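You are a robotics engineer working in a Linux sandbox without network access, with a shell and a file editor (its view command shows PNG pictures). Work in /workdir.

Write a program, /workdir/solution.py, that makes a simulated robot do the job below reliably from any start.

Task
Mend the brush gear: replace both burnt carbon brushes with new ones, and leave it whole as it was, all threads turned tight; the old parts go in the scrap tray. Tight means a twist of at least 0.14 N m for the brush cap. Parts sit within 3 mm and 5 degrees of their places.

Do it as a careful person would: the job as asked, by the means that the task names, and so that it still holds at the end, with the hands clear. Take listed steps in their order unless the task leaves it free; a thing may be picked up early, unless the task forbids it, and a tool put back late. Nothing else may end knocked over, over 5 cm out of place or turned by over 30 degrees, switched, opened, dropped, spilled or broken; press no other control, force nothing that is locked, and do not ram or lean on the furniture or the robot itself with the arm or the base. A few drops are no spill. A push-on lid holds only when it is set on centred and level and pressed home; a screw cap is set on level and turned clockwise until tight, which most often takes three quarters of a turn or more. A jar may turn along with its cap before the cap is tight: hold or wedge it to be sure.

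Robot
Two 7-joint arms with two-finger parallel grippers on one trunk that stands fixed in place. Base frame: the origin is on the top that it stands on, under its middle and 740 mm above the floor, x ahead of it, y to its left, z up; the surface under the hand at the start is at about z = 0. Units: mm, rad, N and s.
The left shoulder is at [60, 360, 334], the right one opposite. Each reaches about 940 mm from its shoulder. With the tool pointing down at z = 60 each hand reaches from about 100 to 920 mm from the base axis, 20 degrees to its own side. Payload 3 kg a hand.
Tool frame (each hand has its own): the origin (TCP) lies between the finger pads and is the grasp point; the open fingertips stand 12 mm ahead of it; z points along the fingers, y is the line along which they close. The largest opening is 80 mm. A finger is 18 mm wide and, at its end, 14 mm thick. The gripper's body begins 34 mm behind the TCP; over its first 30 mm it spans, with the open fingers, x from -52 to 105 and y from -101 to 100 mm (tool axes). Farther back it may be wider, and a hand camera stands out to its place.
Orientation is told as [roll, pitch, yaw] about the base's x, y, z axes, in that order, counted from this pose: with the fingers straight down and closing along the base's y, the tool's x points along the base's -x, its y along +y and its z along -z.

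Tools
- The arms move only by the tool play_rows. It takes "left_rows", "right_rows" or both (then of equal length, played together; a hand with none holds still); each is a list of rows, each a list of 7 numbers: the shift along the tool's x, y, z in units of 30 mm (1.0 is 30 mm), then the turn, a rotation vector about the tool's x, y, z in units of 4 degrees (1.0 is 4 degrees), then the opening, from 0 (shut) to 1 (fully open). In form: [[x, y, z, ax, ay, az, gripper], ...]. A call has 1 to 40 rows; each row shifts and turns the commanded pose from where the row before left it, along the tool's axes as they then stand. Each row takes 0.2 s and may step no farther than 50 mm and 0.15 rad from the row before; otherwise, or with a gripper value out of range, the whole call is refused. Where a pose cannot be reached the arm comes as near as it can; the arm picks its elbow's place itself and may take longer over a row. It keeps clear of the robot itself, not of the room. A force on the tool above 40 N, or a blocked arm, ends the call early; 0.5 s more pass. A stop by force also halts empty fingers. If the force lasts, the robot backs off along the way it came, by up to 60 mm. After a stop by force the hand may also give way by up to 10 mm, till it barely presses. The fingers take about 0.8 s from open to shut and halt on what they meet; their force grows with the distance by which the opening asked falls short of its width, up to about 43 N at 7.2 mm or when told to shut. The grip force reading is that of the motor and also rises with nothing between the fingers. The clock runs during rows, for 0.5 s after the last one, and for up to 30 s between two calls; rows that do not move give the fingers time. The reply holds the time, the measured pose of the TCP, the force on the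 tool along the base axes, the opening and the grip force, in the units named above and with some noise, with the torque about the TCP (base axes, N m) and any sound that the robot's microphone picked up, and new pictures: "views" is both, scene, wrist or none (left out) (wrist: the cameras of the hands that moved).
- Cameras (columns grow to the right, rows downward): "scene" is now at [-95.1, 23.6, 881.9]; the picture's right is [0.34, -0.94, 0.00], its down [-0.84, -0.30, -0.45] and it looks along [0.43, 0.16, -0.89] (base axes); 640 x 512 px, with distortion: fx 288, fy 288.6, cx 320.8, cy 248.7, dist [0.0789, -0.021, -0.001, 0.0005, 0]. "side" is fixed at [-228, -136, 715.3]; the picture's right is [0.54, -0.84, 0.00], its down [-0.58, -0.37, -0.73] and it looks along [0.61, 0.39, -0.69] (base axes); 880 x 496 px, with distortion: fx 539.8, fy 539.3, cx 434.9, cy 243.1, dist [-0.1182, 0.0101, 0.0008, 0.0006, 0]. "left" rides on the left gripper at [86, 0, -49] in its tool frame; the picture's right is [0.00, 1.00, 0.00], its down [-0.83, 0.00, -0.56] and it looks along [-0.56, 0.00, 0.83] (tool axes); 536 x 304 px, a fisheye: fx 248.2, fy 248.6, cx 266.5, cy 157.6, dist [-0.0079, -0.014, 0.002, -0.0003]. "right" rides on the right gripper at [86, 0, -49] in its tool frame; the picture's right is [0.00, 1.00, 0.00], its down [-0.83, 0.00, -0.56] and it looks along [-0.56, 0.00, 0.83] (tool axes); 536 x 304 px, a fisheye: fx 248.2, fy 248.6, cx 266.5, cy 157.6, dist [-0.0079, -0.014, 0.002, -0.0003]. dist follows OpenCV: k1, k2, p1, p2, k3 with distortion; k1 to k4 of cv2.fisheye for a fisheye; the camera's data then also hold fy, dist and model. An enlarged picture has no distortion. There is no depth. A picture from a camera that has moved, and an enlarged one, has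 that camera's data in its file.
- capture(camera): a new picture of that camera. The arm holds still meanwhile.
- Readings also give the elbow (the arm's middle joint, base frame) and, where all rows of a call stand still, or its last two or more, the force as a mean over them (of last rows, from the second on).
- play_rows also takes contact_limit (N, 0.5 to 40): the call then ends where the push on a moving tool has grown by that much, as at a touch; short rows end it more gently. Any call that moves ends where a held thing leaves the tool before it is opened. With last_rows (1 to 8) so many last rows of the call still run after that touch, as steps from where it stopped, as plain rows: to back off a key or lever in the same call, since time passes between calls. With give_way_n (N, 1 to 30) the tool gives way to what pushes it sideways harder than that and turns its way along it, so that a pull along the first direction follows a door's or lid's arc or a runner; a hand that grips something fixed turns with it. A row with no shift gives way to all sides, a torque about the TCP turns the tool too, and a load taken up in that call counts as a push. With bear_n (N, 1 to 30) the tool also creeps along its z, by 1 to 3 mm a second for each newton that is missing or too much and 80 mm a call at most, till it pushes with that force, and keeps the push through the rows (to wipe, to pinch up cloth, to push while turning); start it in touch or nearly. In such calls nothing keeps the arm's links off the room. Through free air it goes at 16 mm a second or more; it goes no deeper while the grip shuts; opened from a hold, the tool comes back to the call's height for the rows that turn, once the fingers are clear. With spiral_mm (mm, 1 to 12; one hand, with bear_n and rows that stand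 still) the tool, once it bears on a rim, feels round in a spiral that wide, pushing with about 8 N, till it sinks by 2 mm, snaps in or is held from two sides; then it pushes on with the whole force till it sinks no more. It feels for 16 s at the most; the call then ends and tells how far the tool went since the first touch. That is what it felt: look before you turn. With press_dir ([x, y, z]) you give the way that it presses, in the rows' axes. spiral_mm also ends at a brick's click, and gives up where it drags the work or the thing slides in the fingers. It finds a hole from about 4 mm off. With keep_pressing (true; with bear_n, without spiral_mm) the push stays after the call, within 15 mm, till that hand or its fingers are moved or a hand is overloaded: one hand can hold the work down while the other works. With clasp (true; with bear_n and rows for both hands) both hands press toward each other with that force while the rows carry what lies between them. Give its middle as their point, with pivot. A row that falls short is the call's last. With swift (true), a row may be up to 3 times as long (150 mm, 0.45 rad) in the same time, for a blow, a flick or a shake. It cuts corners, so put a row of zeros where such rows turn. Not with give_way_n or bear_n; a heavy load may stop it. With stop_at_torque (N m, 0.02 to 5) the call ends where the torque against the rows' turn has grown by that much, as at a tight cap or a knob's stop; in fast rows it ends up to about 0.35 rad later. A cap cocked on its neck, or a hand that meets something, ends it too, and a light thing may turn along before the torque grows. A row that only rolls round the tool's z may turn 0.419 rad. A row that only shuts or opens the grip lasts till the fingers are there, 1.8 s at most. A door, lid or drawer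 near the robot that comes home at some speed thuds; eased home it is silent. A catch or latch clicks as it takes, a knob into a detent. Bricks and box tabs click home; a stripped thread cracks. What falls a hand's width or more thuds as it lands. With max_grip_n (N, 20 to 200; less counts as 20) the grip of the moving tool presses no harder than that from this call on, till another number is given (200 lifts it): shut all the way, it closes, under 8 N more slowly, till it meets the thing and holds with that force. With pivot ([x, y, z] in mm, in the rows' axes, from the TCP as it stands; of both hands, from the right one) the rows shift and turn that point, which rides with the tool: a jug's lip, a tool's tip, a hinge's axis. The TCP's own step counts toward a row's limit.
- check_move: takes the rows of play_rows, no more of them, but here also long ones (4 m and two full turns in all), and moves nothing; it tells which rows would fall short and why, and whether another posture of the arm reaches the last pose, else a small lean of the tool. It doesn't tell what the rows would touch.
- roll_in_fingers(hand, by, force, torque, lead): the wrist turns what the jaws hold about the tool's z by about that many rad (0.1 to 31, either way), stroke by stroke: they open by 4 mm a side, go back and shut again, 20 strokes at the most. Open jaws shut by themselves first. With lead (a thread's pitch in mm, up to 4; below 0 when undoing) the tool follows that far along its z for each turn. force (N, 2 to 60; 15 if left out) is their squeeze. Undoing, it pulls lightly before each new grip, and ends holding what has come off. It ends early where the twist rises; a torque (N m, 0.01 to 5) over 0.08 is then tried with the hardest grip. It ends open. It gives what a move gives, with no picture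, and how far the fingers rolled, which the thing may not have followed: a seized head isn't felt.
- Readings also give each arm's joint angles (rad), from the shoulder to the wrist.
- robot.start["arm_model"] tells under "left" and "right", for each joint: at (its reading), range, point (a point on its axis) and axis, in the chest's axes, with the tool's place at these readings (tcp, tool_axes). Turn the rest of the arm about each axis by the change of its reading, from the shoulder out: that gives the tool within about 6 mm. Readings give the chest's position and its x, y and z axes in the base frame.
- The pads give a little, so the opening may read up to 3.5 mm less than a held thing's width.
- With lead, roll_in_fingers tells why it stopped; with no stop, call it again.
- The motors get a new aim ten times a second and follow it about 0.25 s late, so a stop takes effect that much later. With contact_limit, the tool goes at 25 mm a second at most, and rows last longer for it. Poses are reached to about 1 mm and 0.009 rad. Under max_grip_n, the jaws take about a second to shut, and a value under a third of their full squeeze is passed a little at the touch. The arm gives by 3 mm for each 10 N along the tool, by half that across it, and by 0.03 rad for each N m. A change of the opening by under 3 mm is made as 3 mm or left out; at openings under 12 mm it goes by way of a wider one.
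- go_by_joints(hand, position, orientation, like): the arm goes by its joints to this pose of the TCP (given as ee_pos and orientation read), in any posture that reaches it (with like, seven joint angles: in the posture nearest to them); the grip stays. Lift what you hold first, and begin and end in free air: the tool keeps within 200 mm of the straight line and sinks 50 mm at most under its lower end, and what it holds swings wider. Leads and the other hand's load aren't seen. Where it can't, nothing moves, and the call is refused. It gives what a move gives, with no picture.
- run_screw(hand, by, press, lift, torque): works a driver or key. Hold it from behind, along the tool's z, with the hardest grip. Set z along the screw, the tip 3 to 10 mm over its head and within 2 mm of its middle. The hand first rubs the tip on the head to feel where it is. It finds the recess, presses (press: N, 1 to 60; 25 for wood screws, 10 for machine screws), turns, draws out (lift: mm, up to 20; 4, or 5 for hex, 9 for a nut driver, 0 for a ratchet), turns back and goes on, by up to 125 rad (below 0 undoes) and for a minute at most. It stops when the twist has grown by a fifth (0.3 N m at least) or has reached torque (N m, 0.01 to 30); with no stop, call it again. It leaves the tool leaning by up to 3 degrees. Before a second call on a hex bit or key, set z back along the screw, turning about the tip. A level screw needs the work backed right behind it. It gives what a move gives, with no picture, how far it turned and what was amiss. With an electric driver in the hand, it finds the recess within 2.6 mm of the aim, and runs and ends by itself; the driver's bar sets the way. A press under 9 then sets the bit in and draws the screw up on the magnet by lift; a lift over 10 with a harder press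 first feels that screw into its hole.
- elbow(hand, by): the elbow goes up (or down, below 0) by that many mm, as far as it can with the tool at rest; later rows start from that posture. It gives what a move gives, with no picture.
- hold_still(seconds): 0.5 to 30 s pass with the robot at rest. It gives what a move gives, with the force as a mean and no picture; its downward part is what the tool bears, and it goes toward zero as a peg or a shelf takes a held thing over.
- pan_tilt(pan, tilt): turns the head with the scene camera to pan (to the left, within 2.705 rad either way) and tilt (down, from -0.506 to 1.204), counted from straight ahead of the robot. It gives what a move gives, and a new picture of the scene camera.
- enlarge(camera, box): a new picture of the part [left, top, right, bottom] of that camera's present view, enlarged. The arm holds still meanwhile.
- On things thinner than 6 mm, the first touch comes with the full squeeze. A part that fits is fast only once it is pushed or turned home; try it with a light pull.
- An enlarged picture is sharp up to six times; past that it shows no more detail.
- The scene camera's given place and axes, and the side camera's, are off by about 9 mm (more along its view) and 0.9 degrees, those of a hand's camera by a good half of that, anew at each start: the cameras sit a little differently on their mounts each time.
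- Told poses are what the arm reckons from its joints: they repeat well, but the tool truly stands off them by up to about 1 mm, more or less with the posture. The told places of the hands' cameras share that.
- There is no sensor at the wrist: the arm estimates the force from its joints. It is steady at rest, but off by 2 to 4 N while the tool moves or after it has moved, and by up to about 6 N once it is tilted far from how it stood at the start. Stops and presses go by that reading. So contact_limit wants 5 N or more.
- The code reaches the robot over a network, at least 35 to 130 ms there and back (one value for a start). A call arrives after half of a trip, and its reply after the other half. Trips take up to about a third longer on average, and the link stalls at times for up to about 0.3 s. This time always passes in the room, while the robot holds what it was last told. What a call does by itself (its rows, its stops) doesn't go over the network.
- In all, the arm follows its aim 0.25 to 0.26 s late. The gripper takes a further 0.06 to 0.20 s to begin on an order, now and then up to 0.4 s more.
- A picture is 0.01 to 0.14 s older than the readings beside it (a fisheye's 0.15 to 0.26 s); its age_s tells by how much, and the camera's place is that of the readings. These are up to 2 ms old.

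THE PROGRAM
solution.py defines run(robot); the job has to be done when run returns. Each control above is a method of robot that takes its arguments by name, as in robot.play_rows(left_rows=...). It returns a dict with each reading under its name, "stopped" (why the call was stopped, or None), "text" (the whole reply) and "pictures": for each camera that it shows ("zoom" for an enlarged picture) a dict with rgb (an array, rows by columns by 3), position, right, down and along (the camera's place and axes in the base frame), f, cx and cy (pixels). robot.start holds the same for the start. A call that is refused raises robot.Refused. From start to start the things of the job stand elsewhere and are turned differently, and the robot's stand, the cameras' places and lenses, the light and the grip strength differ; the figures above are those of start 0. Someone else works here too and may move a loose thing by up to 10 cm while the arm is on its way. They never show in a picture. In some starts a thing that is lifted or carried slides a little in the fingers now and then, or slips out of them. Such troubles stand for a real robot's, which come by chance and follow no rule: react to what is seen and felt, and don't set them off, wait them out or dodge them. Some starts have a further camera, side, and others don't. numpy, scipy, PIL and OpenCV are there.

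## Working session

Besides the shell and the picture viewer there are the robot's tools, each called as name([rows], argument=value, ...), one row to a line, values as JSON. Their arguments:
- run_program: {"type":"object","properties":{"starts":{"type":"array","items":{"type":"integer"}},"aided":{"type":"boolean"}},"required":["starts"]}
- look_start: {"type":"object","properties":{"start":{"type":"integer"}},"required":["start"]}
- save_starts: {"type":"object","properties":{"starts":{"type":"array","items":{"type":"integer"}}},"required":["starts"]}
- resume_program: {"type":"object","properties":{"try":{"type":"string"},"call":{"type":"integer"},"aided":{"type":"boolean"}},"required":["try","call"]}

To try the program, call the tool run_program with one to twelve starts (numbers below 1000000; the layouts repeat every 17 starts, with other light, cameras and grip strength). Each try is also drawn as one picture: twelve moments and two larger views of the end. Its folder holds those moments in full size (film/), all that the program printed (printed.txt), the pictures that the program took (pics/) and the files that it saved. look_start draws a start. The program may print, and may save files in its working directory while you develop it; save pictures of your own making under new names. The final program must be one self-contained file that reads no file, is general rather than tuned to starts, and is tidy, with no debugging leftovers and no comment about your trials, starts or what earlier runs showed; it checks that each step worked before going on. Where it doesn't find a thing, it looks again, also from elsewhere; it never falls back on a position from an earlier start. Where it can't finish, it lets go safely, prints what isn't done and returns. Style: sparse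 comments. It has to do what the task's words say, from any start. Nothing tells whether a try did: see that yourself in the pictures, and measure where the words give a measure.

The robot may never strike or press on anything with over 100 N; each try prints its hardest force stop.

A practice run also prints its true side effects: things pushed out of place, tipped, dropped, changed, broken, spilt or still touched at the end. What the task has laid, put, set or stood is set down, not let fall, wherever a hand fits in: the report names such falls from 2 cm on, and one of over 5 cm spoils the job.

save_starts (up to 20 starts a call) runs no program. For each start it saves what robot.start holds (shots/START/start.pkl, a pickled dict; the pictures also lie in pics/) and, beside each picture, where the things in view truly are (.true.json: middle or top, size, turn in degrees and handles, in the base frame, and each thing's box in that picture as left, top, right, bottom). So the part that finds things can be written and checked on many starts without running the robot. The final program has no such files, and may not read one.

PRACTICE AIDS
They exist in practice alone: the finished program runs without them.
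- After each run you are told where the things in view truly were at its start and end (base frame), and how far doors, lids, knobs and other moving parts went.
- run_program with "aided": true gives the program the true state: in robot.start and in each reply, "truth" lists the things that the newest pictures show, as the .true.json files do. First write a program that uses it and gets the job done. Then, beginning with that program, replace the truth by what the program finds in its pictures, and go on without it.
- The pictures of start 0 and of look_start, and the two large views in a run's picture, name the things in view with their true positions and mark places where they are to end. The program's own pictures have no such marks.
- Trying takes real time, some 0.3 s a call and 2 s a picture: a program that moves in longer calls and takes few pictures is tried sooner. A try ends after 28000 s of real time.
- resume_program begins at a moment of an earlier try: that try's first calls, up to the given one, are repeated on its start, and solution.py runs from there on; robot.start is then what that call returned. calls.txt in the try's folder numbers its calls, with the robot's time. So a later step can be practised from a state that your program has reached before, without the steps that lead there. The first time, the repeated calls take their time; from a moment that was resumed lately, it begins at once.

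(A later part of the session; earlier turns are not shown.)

```bash
cd /workdir; cat dev/shapes.py dev/coarse.py dev/calib.py dev/sight.py
```

```text
class Kind:
    """A sort of loose thing: its parts, the ways it can rest, and how it is searched for."""

    def __init__(self, name, shape, rests, period, step, size):
        self.name, self.shape, self.rests, self.period, self.step, self.size = name, shape, rests, period, step, size
        self.corners = np.vstack([part.corners for part in shape])
        self.colours = {part.colour for part in shape} - {None}

    def resting(self, x, y, floor, yaw, rest=0):
        R = rot_z(yaw) @ self.rests[rest]
        return Pose((x, y, floor - (self.corners @ R[2]).min()), R)


ALL = "top side foot crease"
ON_END, ON_FACE, ON_EDGE, ON_HEAD = np.eye(3), rotvec([0, rad(90), 0]), rotvec([rad(90), 0, 0]), rotvec([math.pi, 0, 0])
PLATE_TOP, DECK_TOP, NECK_TOP, HOLDERS = 8.0, 74.0, 88.0, (35.0, -35.0)
PLATE = (-213.6, 115.3, -59.2, 55.3)
FRAME = [block(*PLATE, 0, PLATE_TOP), block(-63.5, 63.5, -54.6, 27.8, 65, DECK_TOP),
         block(-210, -63, -28, 28, 8, 70, ""), block(63, 100, -20, 20, 8, 64, ""), block(-56, 56, -50, 20, 8, 65, "")]
GEAR = FRAME + [block(-58.5, 58.5, -23.5, 23.5, DECK_TOP, 112.8, ALL), block(-20, 20, -7, 7, 112, 134, "")]
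NEW = Kind("new brush", [block(-6, 6, -10, 10, -23, 20, "top side foot", "dark"),
                         block(-6, 6, -10, 10, 20, 23, ALL, "brass")],
           [ON_END, ON_FACE, ON_EDGE], (math.pi, 2 * math.pi, 2 * math.pi), 1.5, 26)
TRAY = Kind("scrap tray", [block(-69, 69, -49, 49, 0, 30, "top side foot", "red", 6)], [ON_END], (math.pi,), 4, 86)


def yellowness(rgb):
    r, g, b = np.moveaxis(rgb, -1, 0)
    return np.clip((np.log(g / b) - 0.45) / 0.3, 0, 1) * np.clip((0.55 - np.log(r / g)) / 0.15, 0, 1) * (r > g * 0.9)


def spot_gear(view, near=None):
    """Rough pose of the gear from its yellow guard: x points away from the rotor."""
    if near is None:
        pts, turns = grid(0, 900, -500, 700, 4, 112), np.arange(0, math.pi, rad(5))
    else:
        pts, turns = grid(-140, 141, -140, 141, 4, 105) + near.p, near.yaw + np.radians(np.arange(-8, 9, 2))
    px = view.project(pts)
    yellow = sample(yellowness(view.soft).astype(np.float32), px) * view.shows(px)
    k = grid(-96, 97, -96, 97, 4, 0)
    best = (0, None, None)
    for a in turns:
        q = np.abs(k @ rot_z(a))
        core = (q[..., 0] < 58) & (q[..., 1] < 24)
        ring = (q[..., 0] < 90) & (q[..., 1] < 56) & ~((q[..., 0] < 68) & (q[..., 1] < 32))
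        score = cv2.filter2D(yellow, -1, (core / core.sum() - ring / ring.sum()).astype(np.float32))
        top = np.unravel_index(score.argmax(), score.shape)
        if score[top] > best[0]:
            best = (score[top], pts[top], a)
    score, at, a = best
    if score < 0.55:
        return None
    poses = [flat(at[0], at[1], 0, a + turn) for turn in ((0, math.pi) if near is None else (0,))]
    rotor = grid(-200, -120, -40, 41, 8, 10)
    return min(poses, key=lambda g: np.median(sample(view.soft.mean(-1), view.project(g(rotor)))))


def calibrate(ring, others, mount, rough):
    """Finds the gear and, in `mount`, the camera's error; `ring` are views that differ by a roll of the hand."""
    seen = []
    for view in ring:
        start = spot_gear(view, rough)
        if start is not None:
            pose, share = fit([view.coarser(0.5)], GEAR, start, FREE, 9)
            pose, share = fit([view], GEAR, pose, FREE, 3)
            if share > 0.5:
                seen.append((view, pose))
    if len(seen) < 3:
        return None
    pts = np.vstack([part.corners for part in GEAR[1:]])

    def misses(x):
        gear, own = flat(x[0], x[1], 0, x[2]), Pose(x[3:6], rotvec(x[6:]))
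        return np.r_[np.ravel([view.project(gear(pts), view.told * own) - view.project(pose(pts)) for view, pose in seen]),
                     x[3:6] / 6, x[6:] / 0.01]

    x = least_squares(misses, np.r_[rough.p[:2], rough.yaw, mount], loss="soft_l1", x_scale="jac").x
    mount[:] = x[3:]
    gear, _ = fit(ring + others, GEAR, flat(x[0], x[1], 0, x[2]), vec(5, 5, 0, 0, 0, 0.05), 5, mount)
    gear, share = fit(ring, GEAR, gear, vec(5, 5, 0, 0.001, 0.001, 0), 2.5, mount)
    return flat(*gear.p, gear.yaw) if share > 0.5 else None


LIKELY, SURE = 0.25, 0.5


def ramp(x, zero, one):
    return np.clip((x - zero) / (one - zero), 0, 1)


def hues(rgb, tint):
    """Brightness, redness and yellowness as against the table top."""
    c = rgb / tint.astype(np.float32)
    return c.mean(-1), np.log(c[..., 0] / c[..., 1]), np.log(c[..., 1] / c[..., 2])


def paint(view, tint):
    light, red, yellow = hues(view.soft, tint)
    view.tint = tint
    view.colour = {
        "dark": ramp(light, 0.8, 0.62) * ramp(abs(red), 0.2, 0.12) * ramp(yellow, 0.15, 0.03),
        "brass": np.maximum(ramp(yellow, 0.1, 0.3) * ramp(red, 0.4, 0.28), ramp(view.soft[..., 0], 235, 250)),
        "red": ramp(red, 0.6, 0.8),
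        "rust": ramp(red, 0.1, 0.2) * ramp(red, 0.7, 0.55) * ramp(yellow, 0.35, 0.2),
    }
    return view


def bare_table(view):
    light, red, yellow = hues(cv2.GaussianBlur(view.soft, (0, 0), 1.5), view.tint)
    slope = np.linalg.norm(view.slope, axis=-1)
    even = (slope < max(0.035, 4.5 * view.grain)) & (light > 0.45) & (abs(red) < 0.1) & (abs(yellow - 0.03) < 0.15)
    even = cv2.morphologyEx((even * view.clear).astype(np.uint8), cv2.MORPH_OPEN, np.ones((3, 3)))
    _, label = cv2.connectedComponents(even, connectivity=4)
    area = np.bincount(label.ravel())
    keep = (area > 400) & (np.bincount(label.ravel(), yellow.ravel()) > -0.085 * area)
    keep[0] = False
    return cv2.morphologyEx(keep[label].astype(np.uint8), cv2.MORPH_CLOSE, np.ones((3, 3))) > 0


def depth_of(view, solids, grow=0.0):
    """For each pixel, the depth of the nearest of some (shape, pose) pairs."""
    depth = np.full((view.h, view.w), 1e4, np.float32)
    for shape, pose in solids:
        eye = pose.inv() * view.pose
        for part in shape:
            px = view.project(pose(part.corners))
            (x0, y0), (x1, y1) = np.clip([px.min(0) - 30, px.max(0) + 30], 0, [view.w, view.h]).astype(int)
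            rays = np.dstack([(grid(x0, x1, y0, y1, 1, 0)[..., :2] - view.c) / view.f, np.ones((x1 - x0, y1 - y0))])
            keep = slice(None) if len(part.normals) < 12 else np.r_[:len(part.normals) - 2:4, -2, -1]
            rate = (rays @ (part.normals[keep] @ eye.R).T).astype(np.float32)
            t = (part.offsets + grow - part.normals @ eye.p)[keep].astype(np.float32) / np.where(rate == 0, 1e-9, rate)
            enter, leave = np.where(rate < 0, t, 0).max(-1), np.where(rate >= 0, t, 1e4).min(-1)
            depth[y0:y1, x0:x1] = np.minimum(depth[y0:y1, x0:x1], np.where(enter < leave, enter, 1e4).T)
    return depth


def in_sight(view, pts):
    """Pixels of some points, and whether neither a finger nor a known thing hides them."""
    px = view.project(pts)
    return px, view.shows(px) & (view.pose.local(pts)[..., 2] < sample(view.depth, px) + 4)


def likeness(view, kind, pose, shifts):
    """How well a view shows a thing at each shift of its pose, and how much of it would be in sight."""
    pts, _, normal, _ = outline(view, kind.shape, pose)
    if len(pts) < 8:
        return np.zeros(len(shifts)), np.zeros(len(shifts))
    px, seen = in_sight(view, pose(pts) + shifts[:, None])
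    edges = (ramp(edge_strength(view, px, normal), view.grain, view.grain + 0.1) * seen).sum(1) / (seen.sum(1) + 4)
    score = edges
    for part in kind.shape:
        if part.colour:
            px, part_seen = in_sight(view, pose(faces(view, kind.shape, part, pose)) + shifts[:, None])
            score = score * ((sample(view.colour[part.colour], px) * part_seen).sum(1) + 0.5) / (part_seen.sum(1) + 1)
    return score, seen.mean(1) * min(1.0, len(pts) / len(kind.shape[0].marks) * 3)


def rate(views, kind, pose, shifts=np.zeros((1, 3))):
    score, weight = np.array([likeness(view, kind, pose, shifts) for view in views]).transpose(1, 0, 2)
    return (score * weight ** 2).sum(0) / ((weight ** 2).sum(0) + 0.1)


def seeds(views, kind, rest, pts):
    """For each cell of a grid, how much the views agree that a thing rests there."""
    def votes(colour, heights):
        total, count = 0, 0.3 * len(heights)
        for z in heights:
            for view in views:
                px, seen = in_sight(view, pts + z * UP)
                total, count = total + sample(view.colour[colour], px) * seen, count + seen
        return total / count

    pose = kind.resting(0, 0, 0, 0, rest)
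    score = 1.0
    for part in kind.shape:
        box = pose(part.corners)
        if part.colour and np.hypot(*box.mean(0)[:2]) < 5:
            low, high = box[:, 2].min(), box[:, 2].max()
            score = score * votes(part.colour, [high] if high - low < 5 else low + (high - low) * vec(0.25, 0.6))
    blur = kind.size / (pts[1, 0, 0] - pts[0, 0, 0])
    score = score.astype(np.float32)
    return cv2.GaussianBlur(score, (0, 0), 0.12 * blur) - cv2.GaussianBlur(score, (0, 0), 0.7 * blur)


def match(views, kind, at, floor, span, rests=None):
    """The best resting pose of a thing within `span` of a place, and its score."""
    def sharpness(view):
        px, seen = in_sight(view, (at + UP * (floor + 10))[None])
        return seen[0] * view.f / np.linalg.norm(view.pose.p - at)

    views = sorted((view for view in views if sharpness(view) > 0), key=sharpness, reverse=True)[:4]
    if not views:
        return None, 0.0
    coarse = [view.coarser(1.6 / kind.step / sharpness(view)) for view in views[:3]]
    shifts = grid(-span, span + 0.1, -span, span + 0.1, kind.step, 0).reshape(-1, 3)
    tries = []
    for rest in range(len(kind.rests)) if rests is None else rests:
        reach = np.linalg.norm((kind.corners @ kind.rests[rest].T)[:, :2], axis=1).max()
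        options = []
        for yaw in np.arange(0, kind.period[rest], min(rad(15), 3.5 * kind.step / reach)):
            pose = kind.resting(at[0], at[1], floor, yaw, rest)
            score = rate(coarse, kind, pose, shifts)
            options.append((score.max(), pose.moved(shifts[score.argmax()])))
        tries += sorted(options, key=lambda o: -o[0])[:2]
    top = max(score for score, _ in tries)
    poses = [fit(views, kind.shape, pose, span=2 * kind.step)[0] for score, pose in tries if score >= 0.7 * top]
    return max(((pose, rate(views, kind, pose)[0]) for pose in poses), key=lambda found: found[1])


def search(views, kind, gear, middle, radius, count):
    """Up to `count` things of a kind that the views show, the likeliest first."""
    pts = grid(-radius, radius, -radius, radius, 2 * kind.step, 0) + vec(middle[0], middle[1], 0)
    pts[..., 2] = floor_at(gear, pts)
    maps = np.array([seeds(views, kind, rest, pts) for rest in range(len(kind.rests))])
    found = []
    for _ in range(6 + 4 * count):
        rest, i, j = np.unravel_index(maps.argmax(), maps.shape)
        if maps[rest, i, j] < 0.12 or sum(score > SURE for _, score in found) >= count:
            break
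        at = pts[i, j]
        pose, score = match(views, kind, at * [1, 1, 0], at[2], 0.45 * kind.size, [rest])
        trace_seed(kind, rest, at, maps[rest, i, j], pose, score)
        maps[rest][np.linalg.norm(pts - at, axis=-1) < 0.7 * kind.size] = 0
        if score > LIKELY:
            found.append((pose, score))
        if score > SURE:
            maps[:, np.linalg.norm((pts - pose.p)[..., :2], axis=-1) < 0.7 * kind.size] = 0
    best = []
    for pose, score in sorted(found, key=lambda f: -f[1]):
        if all(np.linalg.norm((pose.p - other.p)[:2]) > 0.8 * kind.size for other, _ in best):
            best.append((pose, score))
    return best[:count]


def floor_at(gear, pts):
    u, v, _ = np.moveaxis(gear.local(pts), -1, 0)
    return PLATE_TOP * ((u > PLATE[0]) & (u < PLATE[1]) & (v > PLATE[2]) & (v < PLATE[3]))
```

```bash
cd /workdir; cat dev/arm.py dev/dbg.py dev/off.py dev/t6.py dev/e12.py
```

```text
FINGER = np.array([(x, y, z) for x in (-10, 10) for y, z in ((0, 13), (15, 13), (50, -34), (8, -34), (0, -10))], float)


class Trouble(Exception):
    pass


def tool(goal):
    """Tool pose of a goal [x, y, z, yaw, pitch]; a positive pitch raises the camera's side."""
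    return Pose(goal[:3], rot_z(goal[3]) @ rotvec([0, goal[4], 0]) @ DOWN0)


def shifted(goal, shift):
    return np.r_[goal[:3] + shift, goal[3:]]


def backed(goal, by):
    return shifted(goal, -by * tool(goal).R[:, 2])


class Arm:
    def __init__(self, robot, side):
        self.robot, self.side = robot, side
        model = robot.start["arm_model"][side]
        self.shoulder = vec(*model["point"][0][:2])
        self.roll_range = model["range"][6]
        self.mount = np.zeros(6)
        self.read(robot.start)
        self.axes = self.at.R
        pic = robot.start["pictures"][side]
        self.lens = self.at.inv() * camera_pose(pic)
        self.lens_f, self.lens_centre, self.frame = pic["f"], vec(pic["cx"], pic["cy"]), vec(*pic["rgb"].shape[1::-1])
        self.opening = 0.0 if robot.start[side + "_gripper_force"] > 10 else min(self.width, 80.0)

    def read(self, reply):
        turn = Rotation.from_euler("xyz", reply[self.side + "_orientation"]).as_matrix()
        self.at = Pose(reply[self.side + "_ee_pos"], turn @ DOWN0)
        self.width = reply[self.side + "_width"]
        self.force = vec(*reply[self.side + "_force"])
        self.torque = vec(*reply[self.side + "_wrist_torque"])
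        self.joints = reply[self.side + "_joint angles"]
        self.reply = reply
        return reply

    def heading(self, p):
        return math.atan2(p[1] - self.shoulder[1], p[0] - self.shoulder[0])

    def mid_yaw(self, p):
        return self.heading(p) - np.mean(self.roll_range)

    def goal(self, p, yaw, pitch=0.0):
        mid = self.mid_yaw(p)
        return np.r_[p, mid + wrap(yaw - mid), pitch]

    def roll_margin(self, goal):
        return np.ptp(self.roll_range) / 2 - abs(goal[3] - self.mid_yaw(goal))

    @property
    def here(self):
        R = self.axes @ DOWN0
        near = self.heading(self.at.p) - self.joints[6]
        yaw = near + wrap(math.atan2(-R[0, 1], R[1, 1]) - near)
        return np.r_[self.at.p, yaw, math.atan2(-R[2, 0], R[2, 2])]

    def rows(self, goals, step=45.0, turn=0.14):
        rows, last, pose = [], self.here, Pose(self.at.p, self.axes)
        for goal in goals:
            d = goal - last
            count = math.ceil(max(np.linalg.norm(d[:3]) / step, np.hypot(*d[3:]) / turn, 1e-6))
            for i in range(1, count + 1):
                nxt = tool(last + d * i / count)
                hop = pose.inv() * nxt
                spin = Rotation.from_matrix(hop.R).as_rotvec()
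                rows.append([*(hop.p / 30), *(spin / rad(4)), self.opening / 80])
                pose = nxt
            last = goal
        return rows

    def play(self, rows, **options):
        """Plays rows; returns why they were stopped, or None."""
        rows = np.array(rows, float).tolist()
        for i in range(0, len(rows), 40):
            part = rows[i:i + 40]
            stopped = self.read(self.robot.play_rows(**{self.side + "_rows": part}, **options))["stopped"]
            trace(self, part, options)
            for row in part:
                self.axes = self.axes @ rotvec(vec(*row[3:6]) * rad(4))
            off = Rotation.from_matrix(self.axes.T @ self.at.R).magnitude()
            if off > 0.03 or "now the measured one" in self.reply["text"]:
                self.axes = self.at.R
            if stopped:
                return stopped
        return None

    def can(self, *goals):
        if min(self.roll_margin(g) for g in goals) < -0.3:
            return False
        rows = np.array(self.rows(goals, 150.0, 0.7)).tolist()
        try:
            reply = self.robot.check_move(**{self.side + "_rows": rows})
        except self.robot.Refused:
            return False
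        self.why = reply["text"]
        return self.side + " hand would fall short" not in reply

    def go(self, *goals, step=45.0, **options):
        return self.play(self.rows(goals, step), **options)

    def reach(self, *goals, within=2.5):
        """Goes through free air and makes sure that it has arrived."""
        self.play(self.rows(goals) + self.still())
        for _ in range(3):
            if np.linalg.norm(self.at.p - goals[-1][:3]) <= within and abs(self.here - goals[-1])[3:].max() < 0.02:
                return
            self.play(self.rows(goals[-1:]) + self.still())
        if np.linalg.norm(self.at.p - goals[-1][:3]) > max(within, 4):
            raise Trouble("the arm cannot get to where it is needed")

    def still(self, count=1):
        return [[0, 0, 0, 0, 0, 0, self.opening / 80]] * count

    def grip(self, opening, **options):
        self.opening = opening
        return self.play(self.still(), **options)

    def roll_rows(self, angle, lead=0.0, rate=0.41):
        count = math.ceil(abs(angle) / rate)
        return [[0, 0, lead * angle / (2 * math.pi) / count / 30, 0, 0, angle / count / rad(4), self.opening / 80]] * count

    def look(self, at=None, size=0.0):
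        """An enlarged picture of the hand's camera: wide, or of what lies within `size` of a point."""
        middle, half = self.lens_centre, 150.0
        if at is not None:
            q = (self.at * self.lens * Pose(self.mount[:3], rotvec(self.mount[3:]))).local(at)
            off = np.hypot(q[0], q[1]) + 1e-6
            middle = middle + self.lens_f * math.atan2(off, q[2]) * q[:2] / off
            half = np.clip(self.lens_f * math.atan(size / np.linalg.norm(q)), 45, half)
        middle = np.clip(middle, half, self.frame - half)
        box = np.r_[middle - half, middle + half].round().astype(int).tolist()
        view = View(self.robot.enlarge(camera=self.side, box=box)["pictures"]["zoom"], self.mount)
        for side in (-1, 1):
            view.cover(self.at((FINGER + [0, self.width / 2, 0]) * [1, side, 1]))
        return view


np.set_printoptions(suppress=True, precision=2, linewidth=200)
VERBOSE = True


def extra(rep):
    t = rep['text'].split('\n')
    return [l for l in t if not l.startswith(('left_', 'right_', 'chest', 'head', 'time', 'stops so far', 'right joints', 'left joints'))]


def trace(arm, rows, options):
    if VERBOSE:
        h = arm.here
        err = Rotation.from_matrix(arm.at.R).as_rotvec()
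        print(f"  t{arm.reply['time']:.1f} n{len(rows)} p{arm.at.p.round(1)} y{math.degrees(h[3]):.1f} w{arm.width} f{arm.force} tq{arm.torque}", options or '', *extra(arm.reply))


def truth(rep, name):
    return [t for t in rep.get('truth', []) if t['name'] == name]


def show(rep, key='brush'):
    for t in rep.get('truth', []):
        if key in t['name'] and 'centre' in t: print('   T', t['name'], t['centre'], t['yaw'], t['tilt'])
# offline helpers
import json, glob, os, re, sys, time
import numpy as np, cv2
for f in os.environ.get('PARTS','geo fit shapes coarse calib sight').split():
    exec(open(f'/workdir/dev/{f}.py').read())
np.set_printoptions(suppress=True, precision=2, linewidth=200)
def load(png, mount=None):
    d=json.load(open(png[:-4]+'.json')); d['rgb']=cv2.imread(png)[...,::-1]
    return View(d, mount)
def draw(view, shape, pose, img=None, k=2, col=(0,255,0)):
    if img is None: img=cv2.resize(view.rgb[...,::-1],None,fx=k,fy=k,interpolation=cv2.INTER_CUBIC)
    pts,px,n,s=outline(view,shape,pose)
    for p in px: cv2.circle(img,tuple(((p+0.5)*k*16-8).astype(int)),16,col,-1,cv2.LINE_AA,4)
    return img
def tile(ims,cols,out='/workdir/tmp/m.png'):
    h=max(i.shape[0] for i in ims); w=max(i.shape[1] for i in ims)
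    ims=[cv2.copyMakeBorder(i,0,h-i.shape[0],0,w-i.shape[1],0) for i in ims]
    while len(ims)%cols: ims.append(np.zeros_like(ims[0]))
    cv2.imwrite(out,np.vstack([np.hstack(ims[k:k+cols]) for k in range(0,len(ims),cols)]))
GC={1:(325.3,99),2:(325.3,99),4:(325.3,99),9:(325.3,99),5:(254.6,28.3),3:(219.2,-7.1)}
def gear_true(s): return flat(*GC.get(s%17,(290,63.6)),0,rad(45))
FINGER = np.array([(x, y, z) for x in (-10, 10) for y, z in ((0, 13), (15, 13), (50, -34), (8, -34), (0, -10))], float)
LENS=Pose([86,0,-49],Rotation.from_matrix(np.column_stack([[0,1,0],[-0.828,0,-0.5605],[-0.5605,0,0.828]])).as_matrix())
def wrist(png,m,width=80):
    v=load(png,m); at=v.told*LENS.inv(); v.at=at
    for side in (-1,1): v.cover(at((FINGER+[0,width/2,0])*[1,side,1]))
    return v
BR={0:[(179,134,23,-106),(239,246,23,113)],1:[(231,426,23,59),(340,293,23,44)],2:[(259,173,23,34),(384,428,23,-92)],3:[(94,56,23,-133),(189,81,23,163)],4:[(225,216,23,-112),(255,184,23,30)],5:[(134,94,23,109),(252,280,23,91)],6:[(184,124,23,146),(294,317,23,-151)],7:[(159,182,23,-9),(529,237,23,172)],8:[(156,149,23,9),(394,89,31,41)],9:[(215,138,23,-101),(330,239,23,-20)],10:[(215,248,23,82),(275,221,23,-135)],11:[(232,167,23,140),(460,364,23,-171)],12:[(296,248,23,165),(406,158,6,85)],13:[(327,311,23,62),(430,430,23,156)],14:[(164,131,23,95),(399,200,6,-172)],15:[(241,256,23,0),(382,-24,23,-84)],16:[(154,131,23,-133),(326,-24,23,0)]}
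S14=[35,36,37,41,42,44,45,46,47,48,49,50]
import pickle
def setup(s):
    m,p,yaw=pickle.load(open('/workdir/tmp/cal14.pkl','rb'))[s]
    fs=sorted(glob.glob(f'/workdir/runs/014_start{s}/pics/*zoom.png'))
    vs=[wrist(f,m) for f in fs[1:]]
    tint=np.median(np.vstack([v.soft[:380][v.clear[:380]>0] for v in vs[2:6]]),0)
    G=flat(*p,yaw)
    for v in vs: paint(v,tint); v.depth=depth_of(v,[(GEAR,G)])
    return [v for v in vs if v.f<400],[v for v in vs if v.f>=400],G
exec(open('/workdir/dev/off.py').read())
LOG=[]
def trace_seed(kind,rest,at,m,pose,score): LOG.append(f'{rest}@{at[0]:.0f},{at[1]:.0f}:{m:.2f}>{score:.2f}')
SURE=float(sys.argv[1]) if len(sys.argv)>1 else 0.5
def err(s,pose):
    b=min(BR[s%17],key=lambda b:np.hypot(*(pose.p[:2]-b[:2])))
    up=pose.R[2,2]>0.9
    return (pose.p-b[:3]).round(1).tolist(), round(math.degrees(wrap(pose.yaw-rad(b[3]),math.pi)),1) if up else ('lying',pose.R[:,2].round(2).tolist())
for s in S14:
    vs,cl,G=setup(s); t=time.time(); LOG.clear()
    tr=search(vs,TRAY,G,G([120,60,0]),400,1)
    print(s,'tray',[(p.p.round(1).tolist(),round(math.degrees(p.yaw)),round(sc,2)) for p,sc in tr],round(time.time()-t,1)); LOG.clear()
    for v in vs+cl: v.depth=depth_of(v,[(GEAR,G)]+[(TRAY.shape,p) for p,_ in tr]); v.levels={1:v}
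    t=time.time()
    br=search(vs,NEW,G,G([80,80,0]),380,2)
    print('   ',[(err(s,p),round(sc,2)) for p,sc in br],round(time.time()-t,1),' '.join(LOG))
    for p,_ in br:
        for v in cl:
            px=v.project(p.p)
            if np.linalg.norm(px-268)<120:
                t=time.time(); q,sc=match([v],NEW,p.p*[1,1,0],floor_at(G,p.p),6)
                print('       close',err(s,q),round(sc,2),round(time.time()-t,1))


def run(robot):
    global VERBOSE
    VERBOSE = False
    L = Arm(robot, 'left'); A = Arm(robot, 'right')
    G = spot_gear(View(robot.enlarge(camera='scene', box=[120, 60, 520, 420])['pictures']['zoom']))
    arc = [np.r_[L.shoulder + 480 * vec(math.cos(a), math.sin(a)), 480, a, 0] for a in np.radians([30, 70, 110])]
    L.reach(*arc)
    a = rad(152)
    r = robot.go_by_joints(hand='left', position=[*(L.shoulder + 520 * vec(math.cos(a), math.sin(a))), 480], orientation=[0, 0, a], like=[-a, 0.1, 0, 1.5, 0, 1.4, 0])
    print(r['left_elbow'], r['left_joint angles'], r['time'])
    A.reach(shifted(A.here, UP * max(0, 340 - A.at.p[2])))
    def shot(u, vv, z, yaw):
        g = A.goal(G([u, vv, z]), G.yaw + rad(yaw))
        ok = A.can(g)
        if not ok: print('no', u, vv, z, yaw, A.why); return
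        A.reach(g)
        A.look()
    shot(40, -200, 340, 90)
    shot(0, 0, 340, 0)
    shot(0, 0, 230, -80)
    shot(0, 0, 230, 5)
    shot(0, 0, 230, 95)
    shot(0, 0, 230, 185)
    shot(230, 90, 290, 170)
    shot(130, 150, 290, 60)
    shot(-20, 190, 290, -60)
    for t in truth(robot.start, 'new carbon brush'):
        c = vec(*t['centre'])
        for yaw in (100, 180):
            h = A.heading(c) + rad(yaw - 100)
            g = A.goal(vec(c[0], c[1], 150) - 40 * vec(math.cos(h), math.sin(h), 0), h)
            via = [np.r_[A.here[:2], 200, A.here[3:]], np.r_[g[:2], 200, g[3:]], g]
            if A.can(*via):
                A.reach(*via); A.look(c, 55)
            else: print('no look', c, A.why)
    print(A.reply['time'])
```

View /workdir/start0/pics/000_side.png

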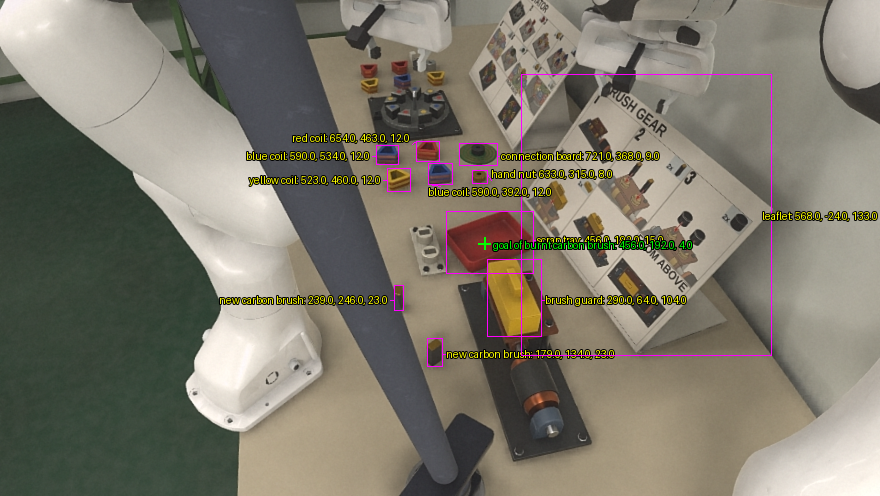

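```bash
cd /workdir; ls runs/014_start46/pics | head -40; cat dev/mont.py; python dev/mont.py tmp/m.png 3 480 $(ls runs/014_start46/pics/*zoom.png | head -9)
```

```text
000_left.json
000_left.png
000_right.json
000_right.png
000_scene.json
000_scene.png
000_side.json
000_side.png
001_zoom.json
001_zoom.png
009_zoom.json
009_zoom.png
012_zoom.json
012_zoom.png
016_zoom.json
016_zoom.png
019_zoom.json
019_zoom.png
023_zoom.json
023_zoom.png
026_zoom.json
026_zoom.png
030_zoom.json
030_zoom.png
033_zoom.json
033_zoom.png
038_zoom.json
038_zoom.png
041_zoom.json
041_zoom.png
045_zoom.json
045_zoom.png
048_zoom.json
048_zoom.png
import sys,cv2,numpy as np
# mont.py out cols height files...
out,cols,h=sys.argv[1],int(sys.argv[2]),int(sys.argv[3])
ims=[]
for f in sys.argv[4:]:
    i=cv2.imread(f); s=h/i.shape[0]; i=cv2.resize(i,None,fx=s,fy=s,interpolation=cv2.INTER_CUBIC if s>1 else cv2.INTER_AREA)
    cv2.putText(i,'/'.join(f.split('/')[-3:]).replace('/pics','').replace('.png',''),(4,14),0,0.45,(255,255,0),1)
    ims.append(i[:h])
w=max(i.shape[1] for i in ims)
ims=[cv2.copyMakeBorder(i,0,h-i.shape[0],0,w-i.shape[1],0) for i in ims]
while len(ims)%cols: ims.append(np.zeros_like(ims[0]))
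cv2.imwrite(out,np.vstack([np.hstack(ims[k:k+cols]) for k in range(0,len(ims),cols)]))
```

View /workdir/tmp/m.png

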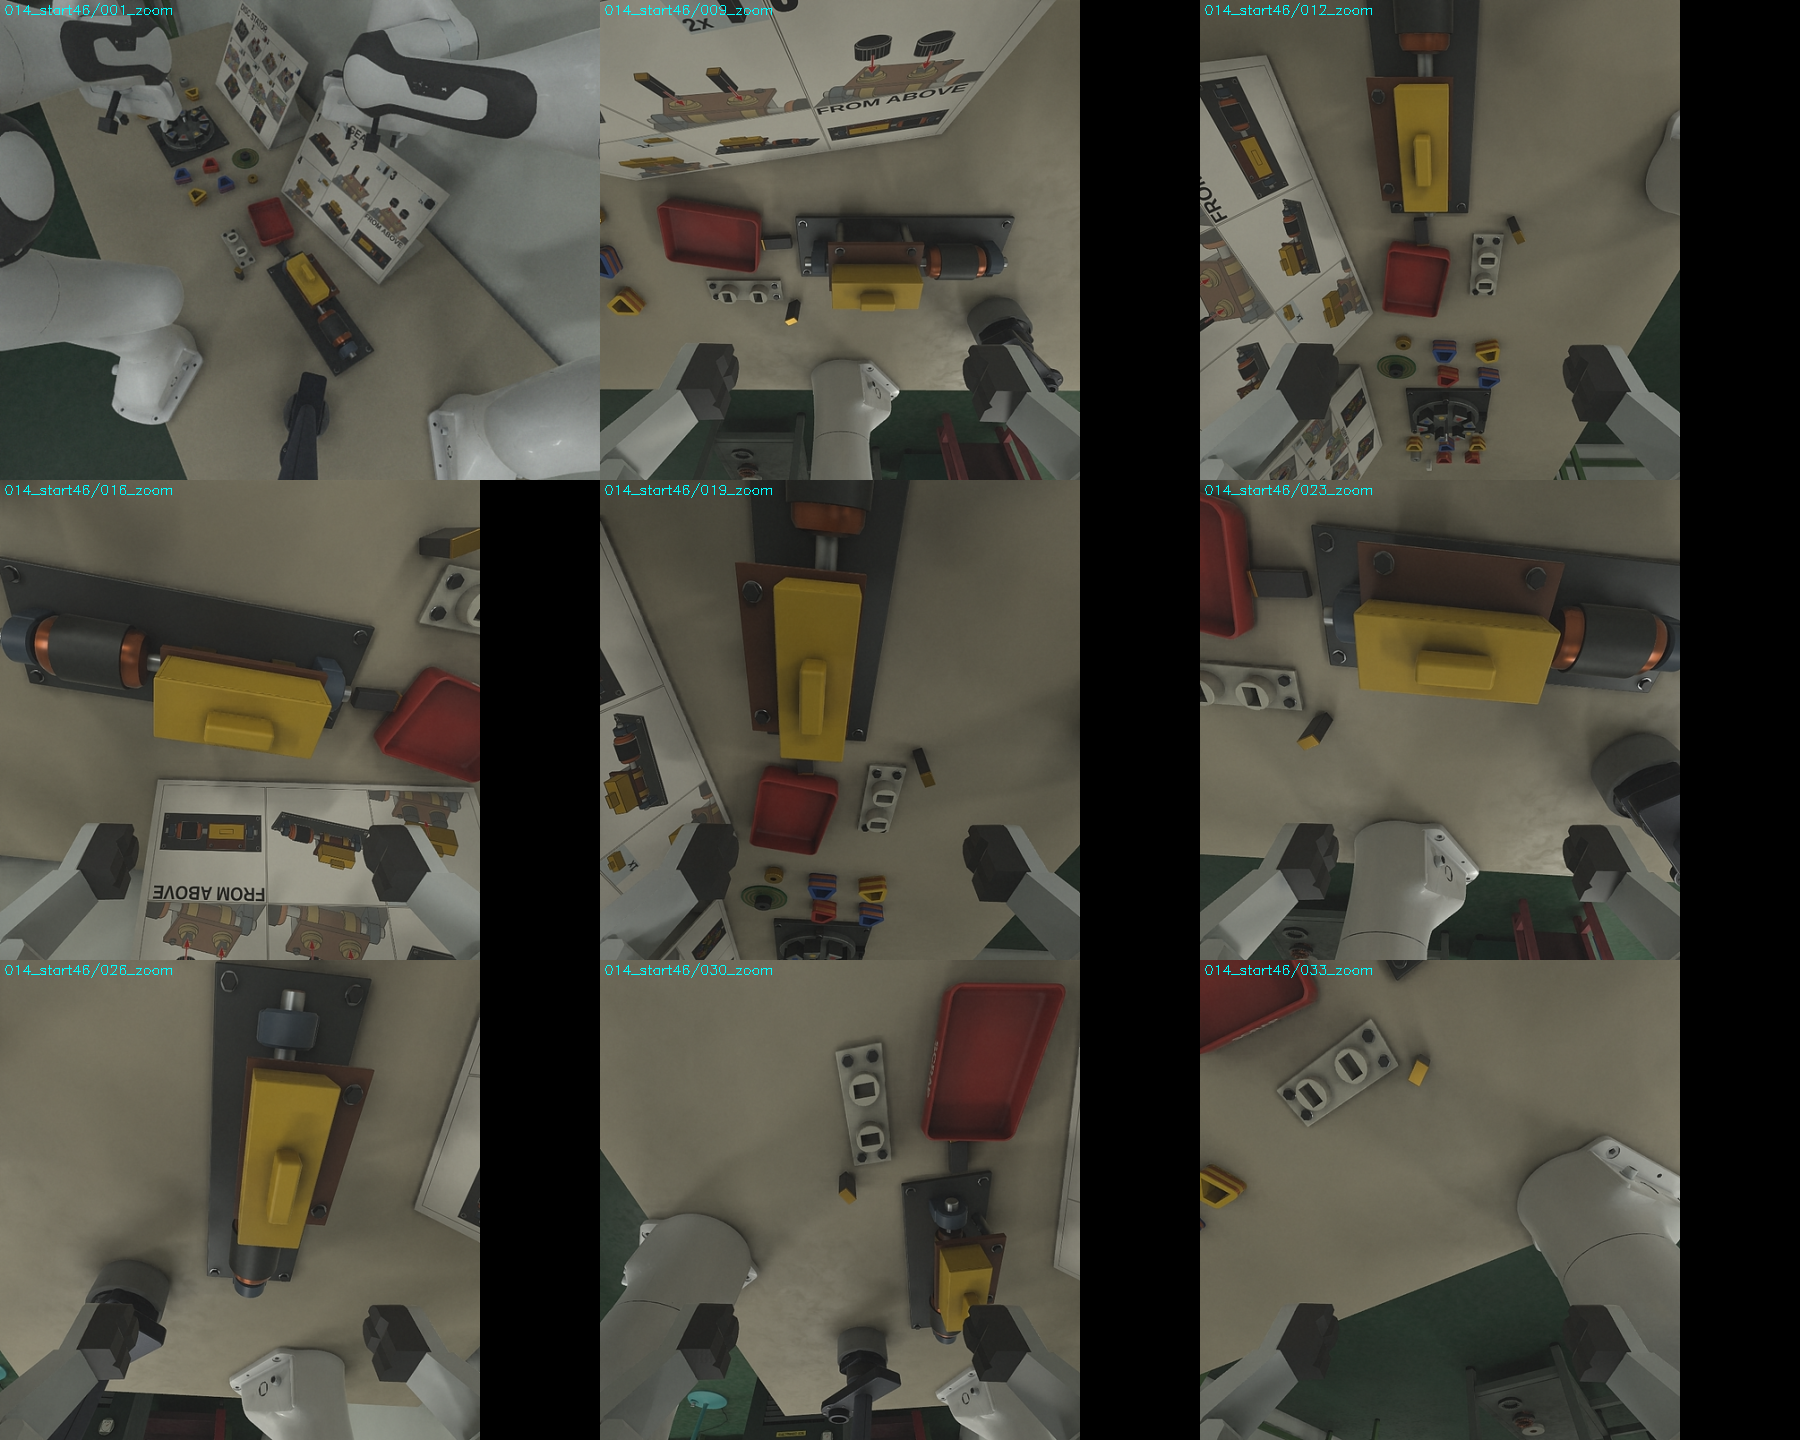

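```bash
cd /workdir; ls runs/006_start0/pics | grep png | tr '\n' ' '; echo; ls runs/009_start0/pics | grep png | tr '\n' ' '; echo; ls runs/011_start0/pics | grep png | tr '\n' ' '; echo;  ls runs/013_start0/pics | grep png | tr '\n' ' '; python dev/mont.py tmp/m.png 4 400 runs/006_start0/pics/1{00,21}_*.png $(ls runs/009_start0/pics/1{3,4}*_zoom.png | head -3) runs/011_start0/pics/2{04,37}_*.png runs/003_start0/pics/038*.png runs/013_start0/pics/0{28,31,35}*.png
```

```text
099_right.png 100_zoom.png 106_right.png 120_right.png 121_zoom.png 122_zoom.png 
124_zoom.png 133_zoom.png 138_zoom.png 141_zoom.png 144_zoom.png 
179_right.png 204_zoom.png 206_zoom.png 237_zoom.png 
000_left.png 000_right.png 000_scene.png 000_side.png 004_zoom.png 008_right.png 009_zoom.png 013_right.png 014_zoom.png 017_right.png 018_zoom.png 022_right.png 023_zoom.png 024_scene.png 025_scene.png 028_zoom.png 031_zoom.png 035_zoom.png 072_right.png 
```

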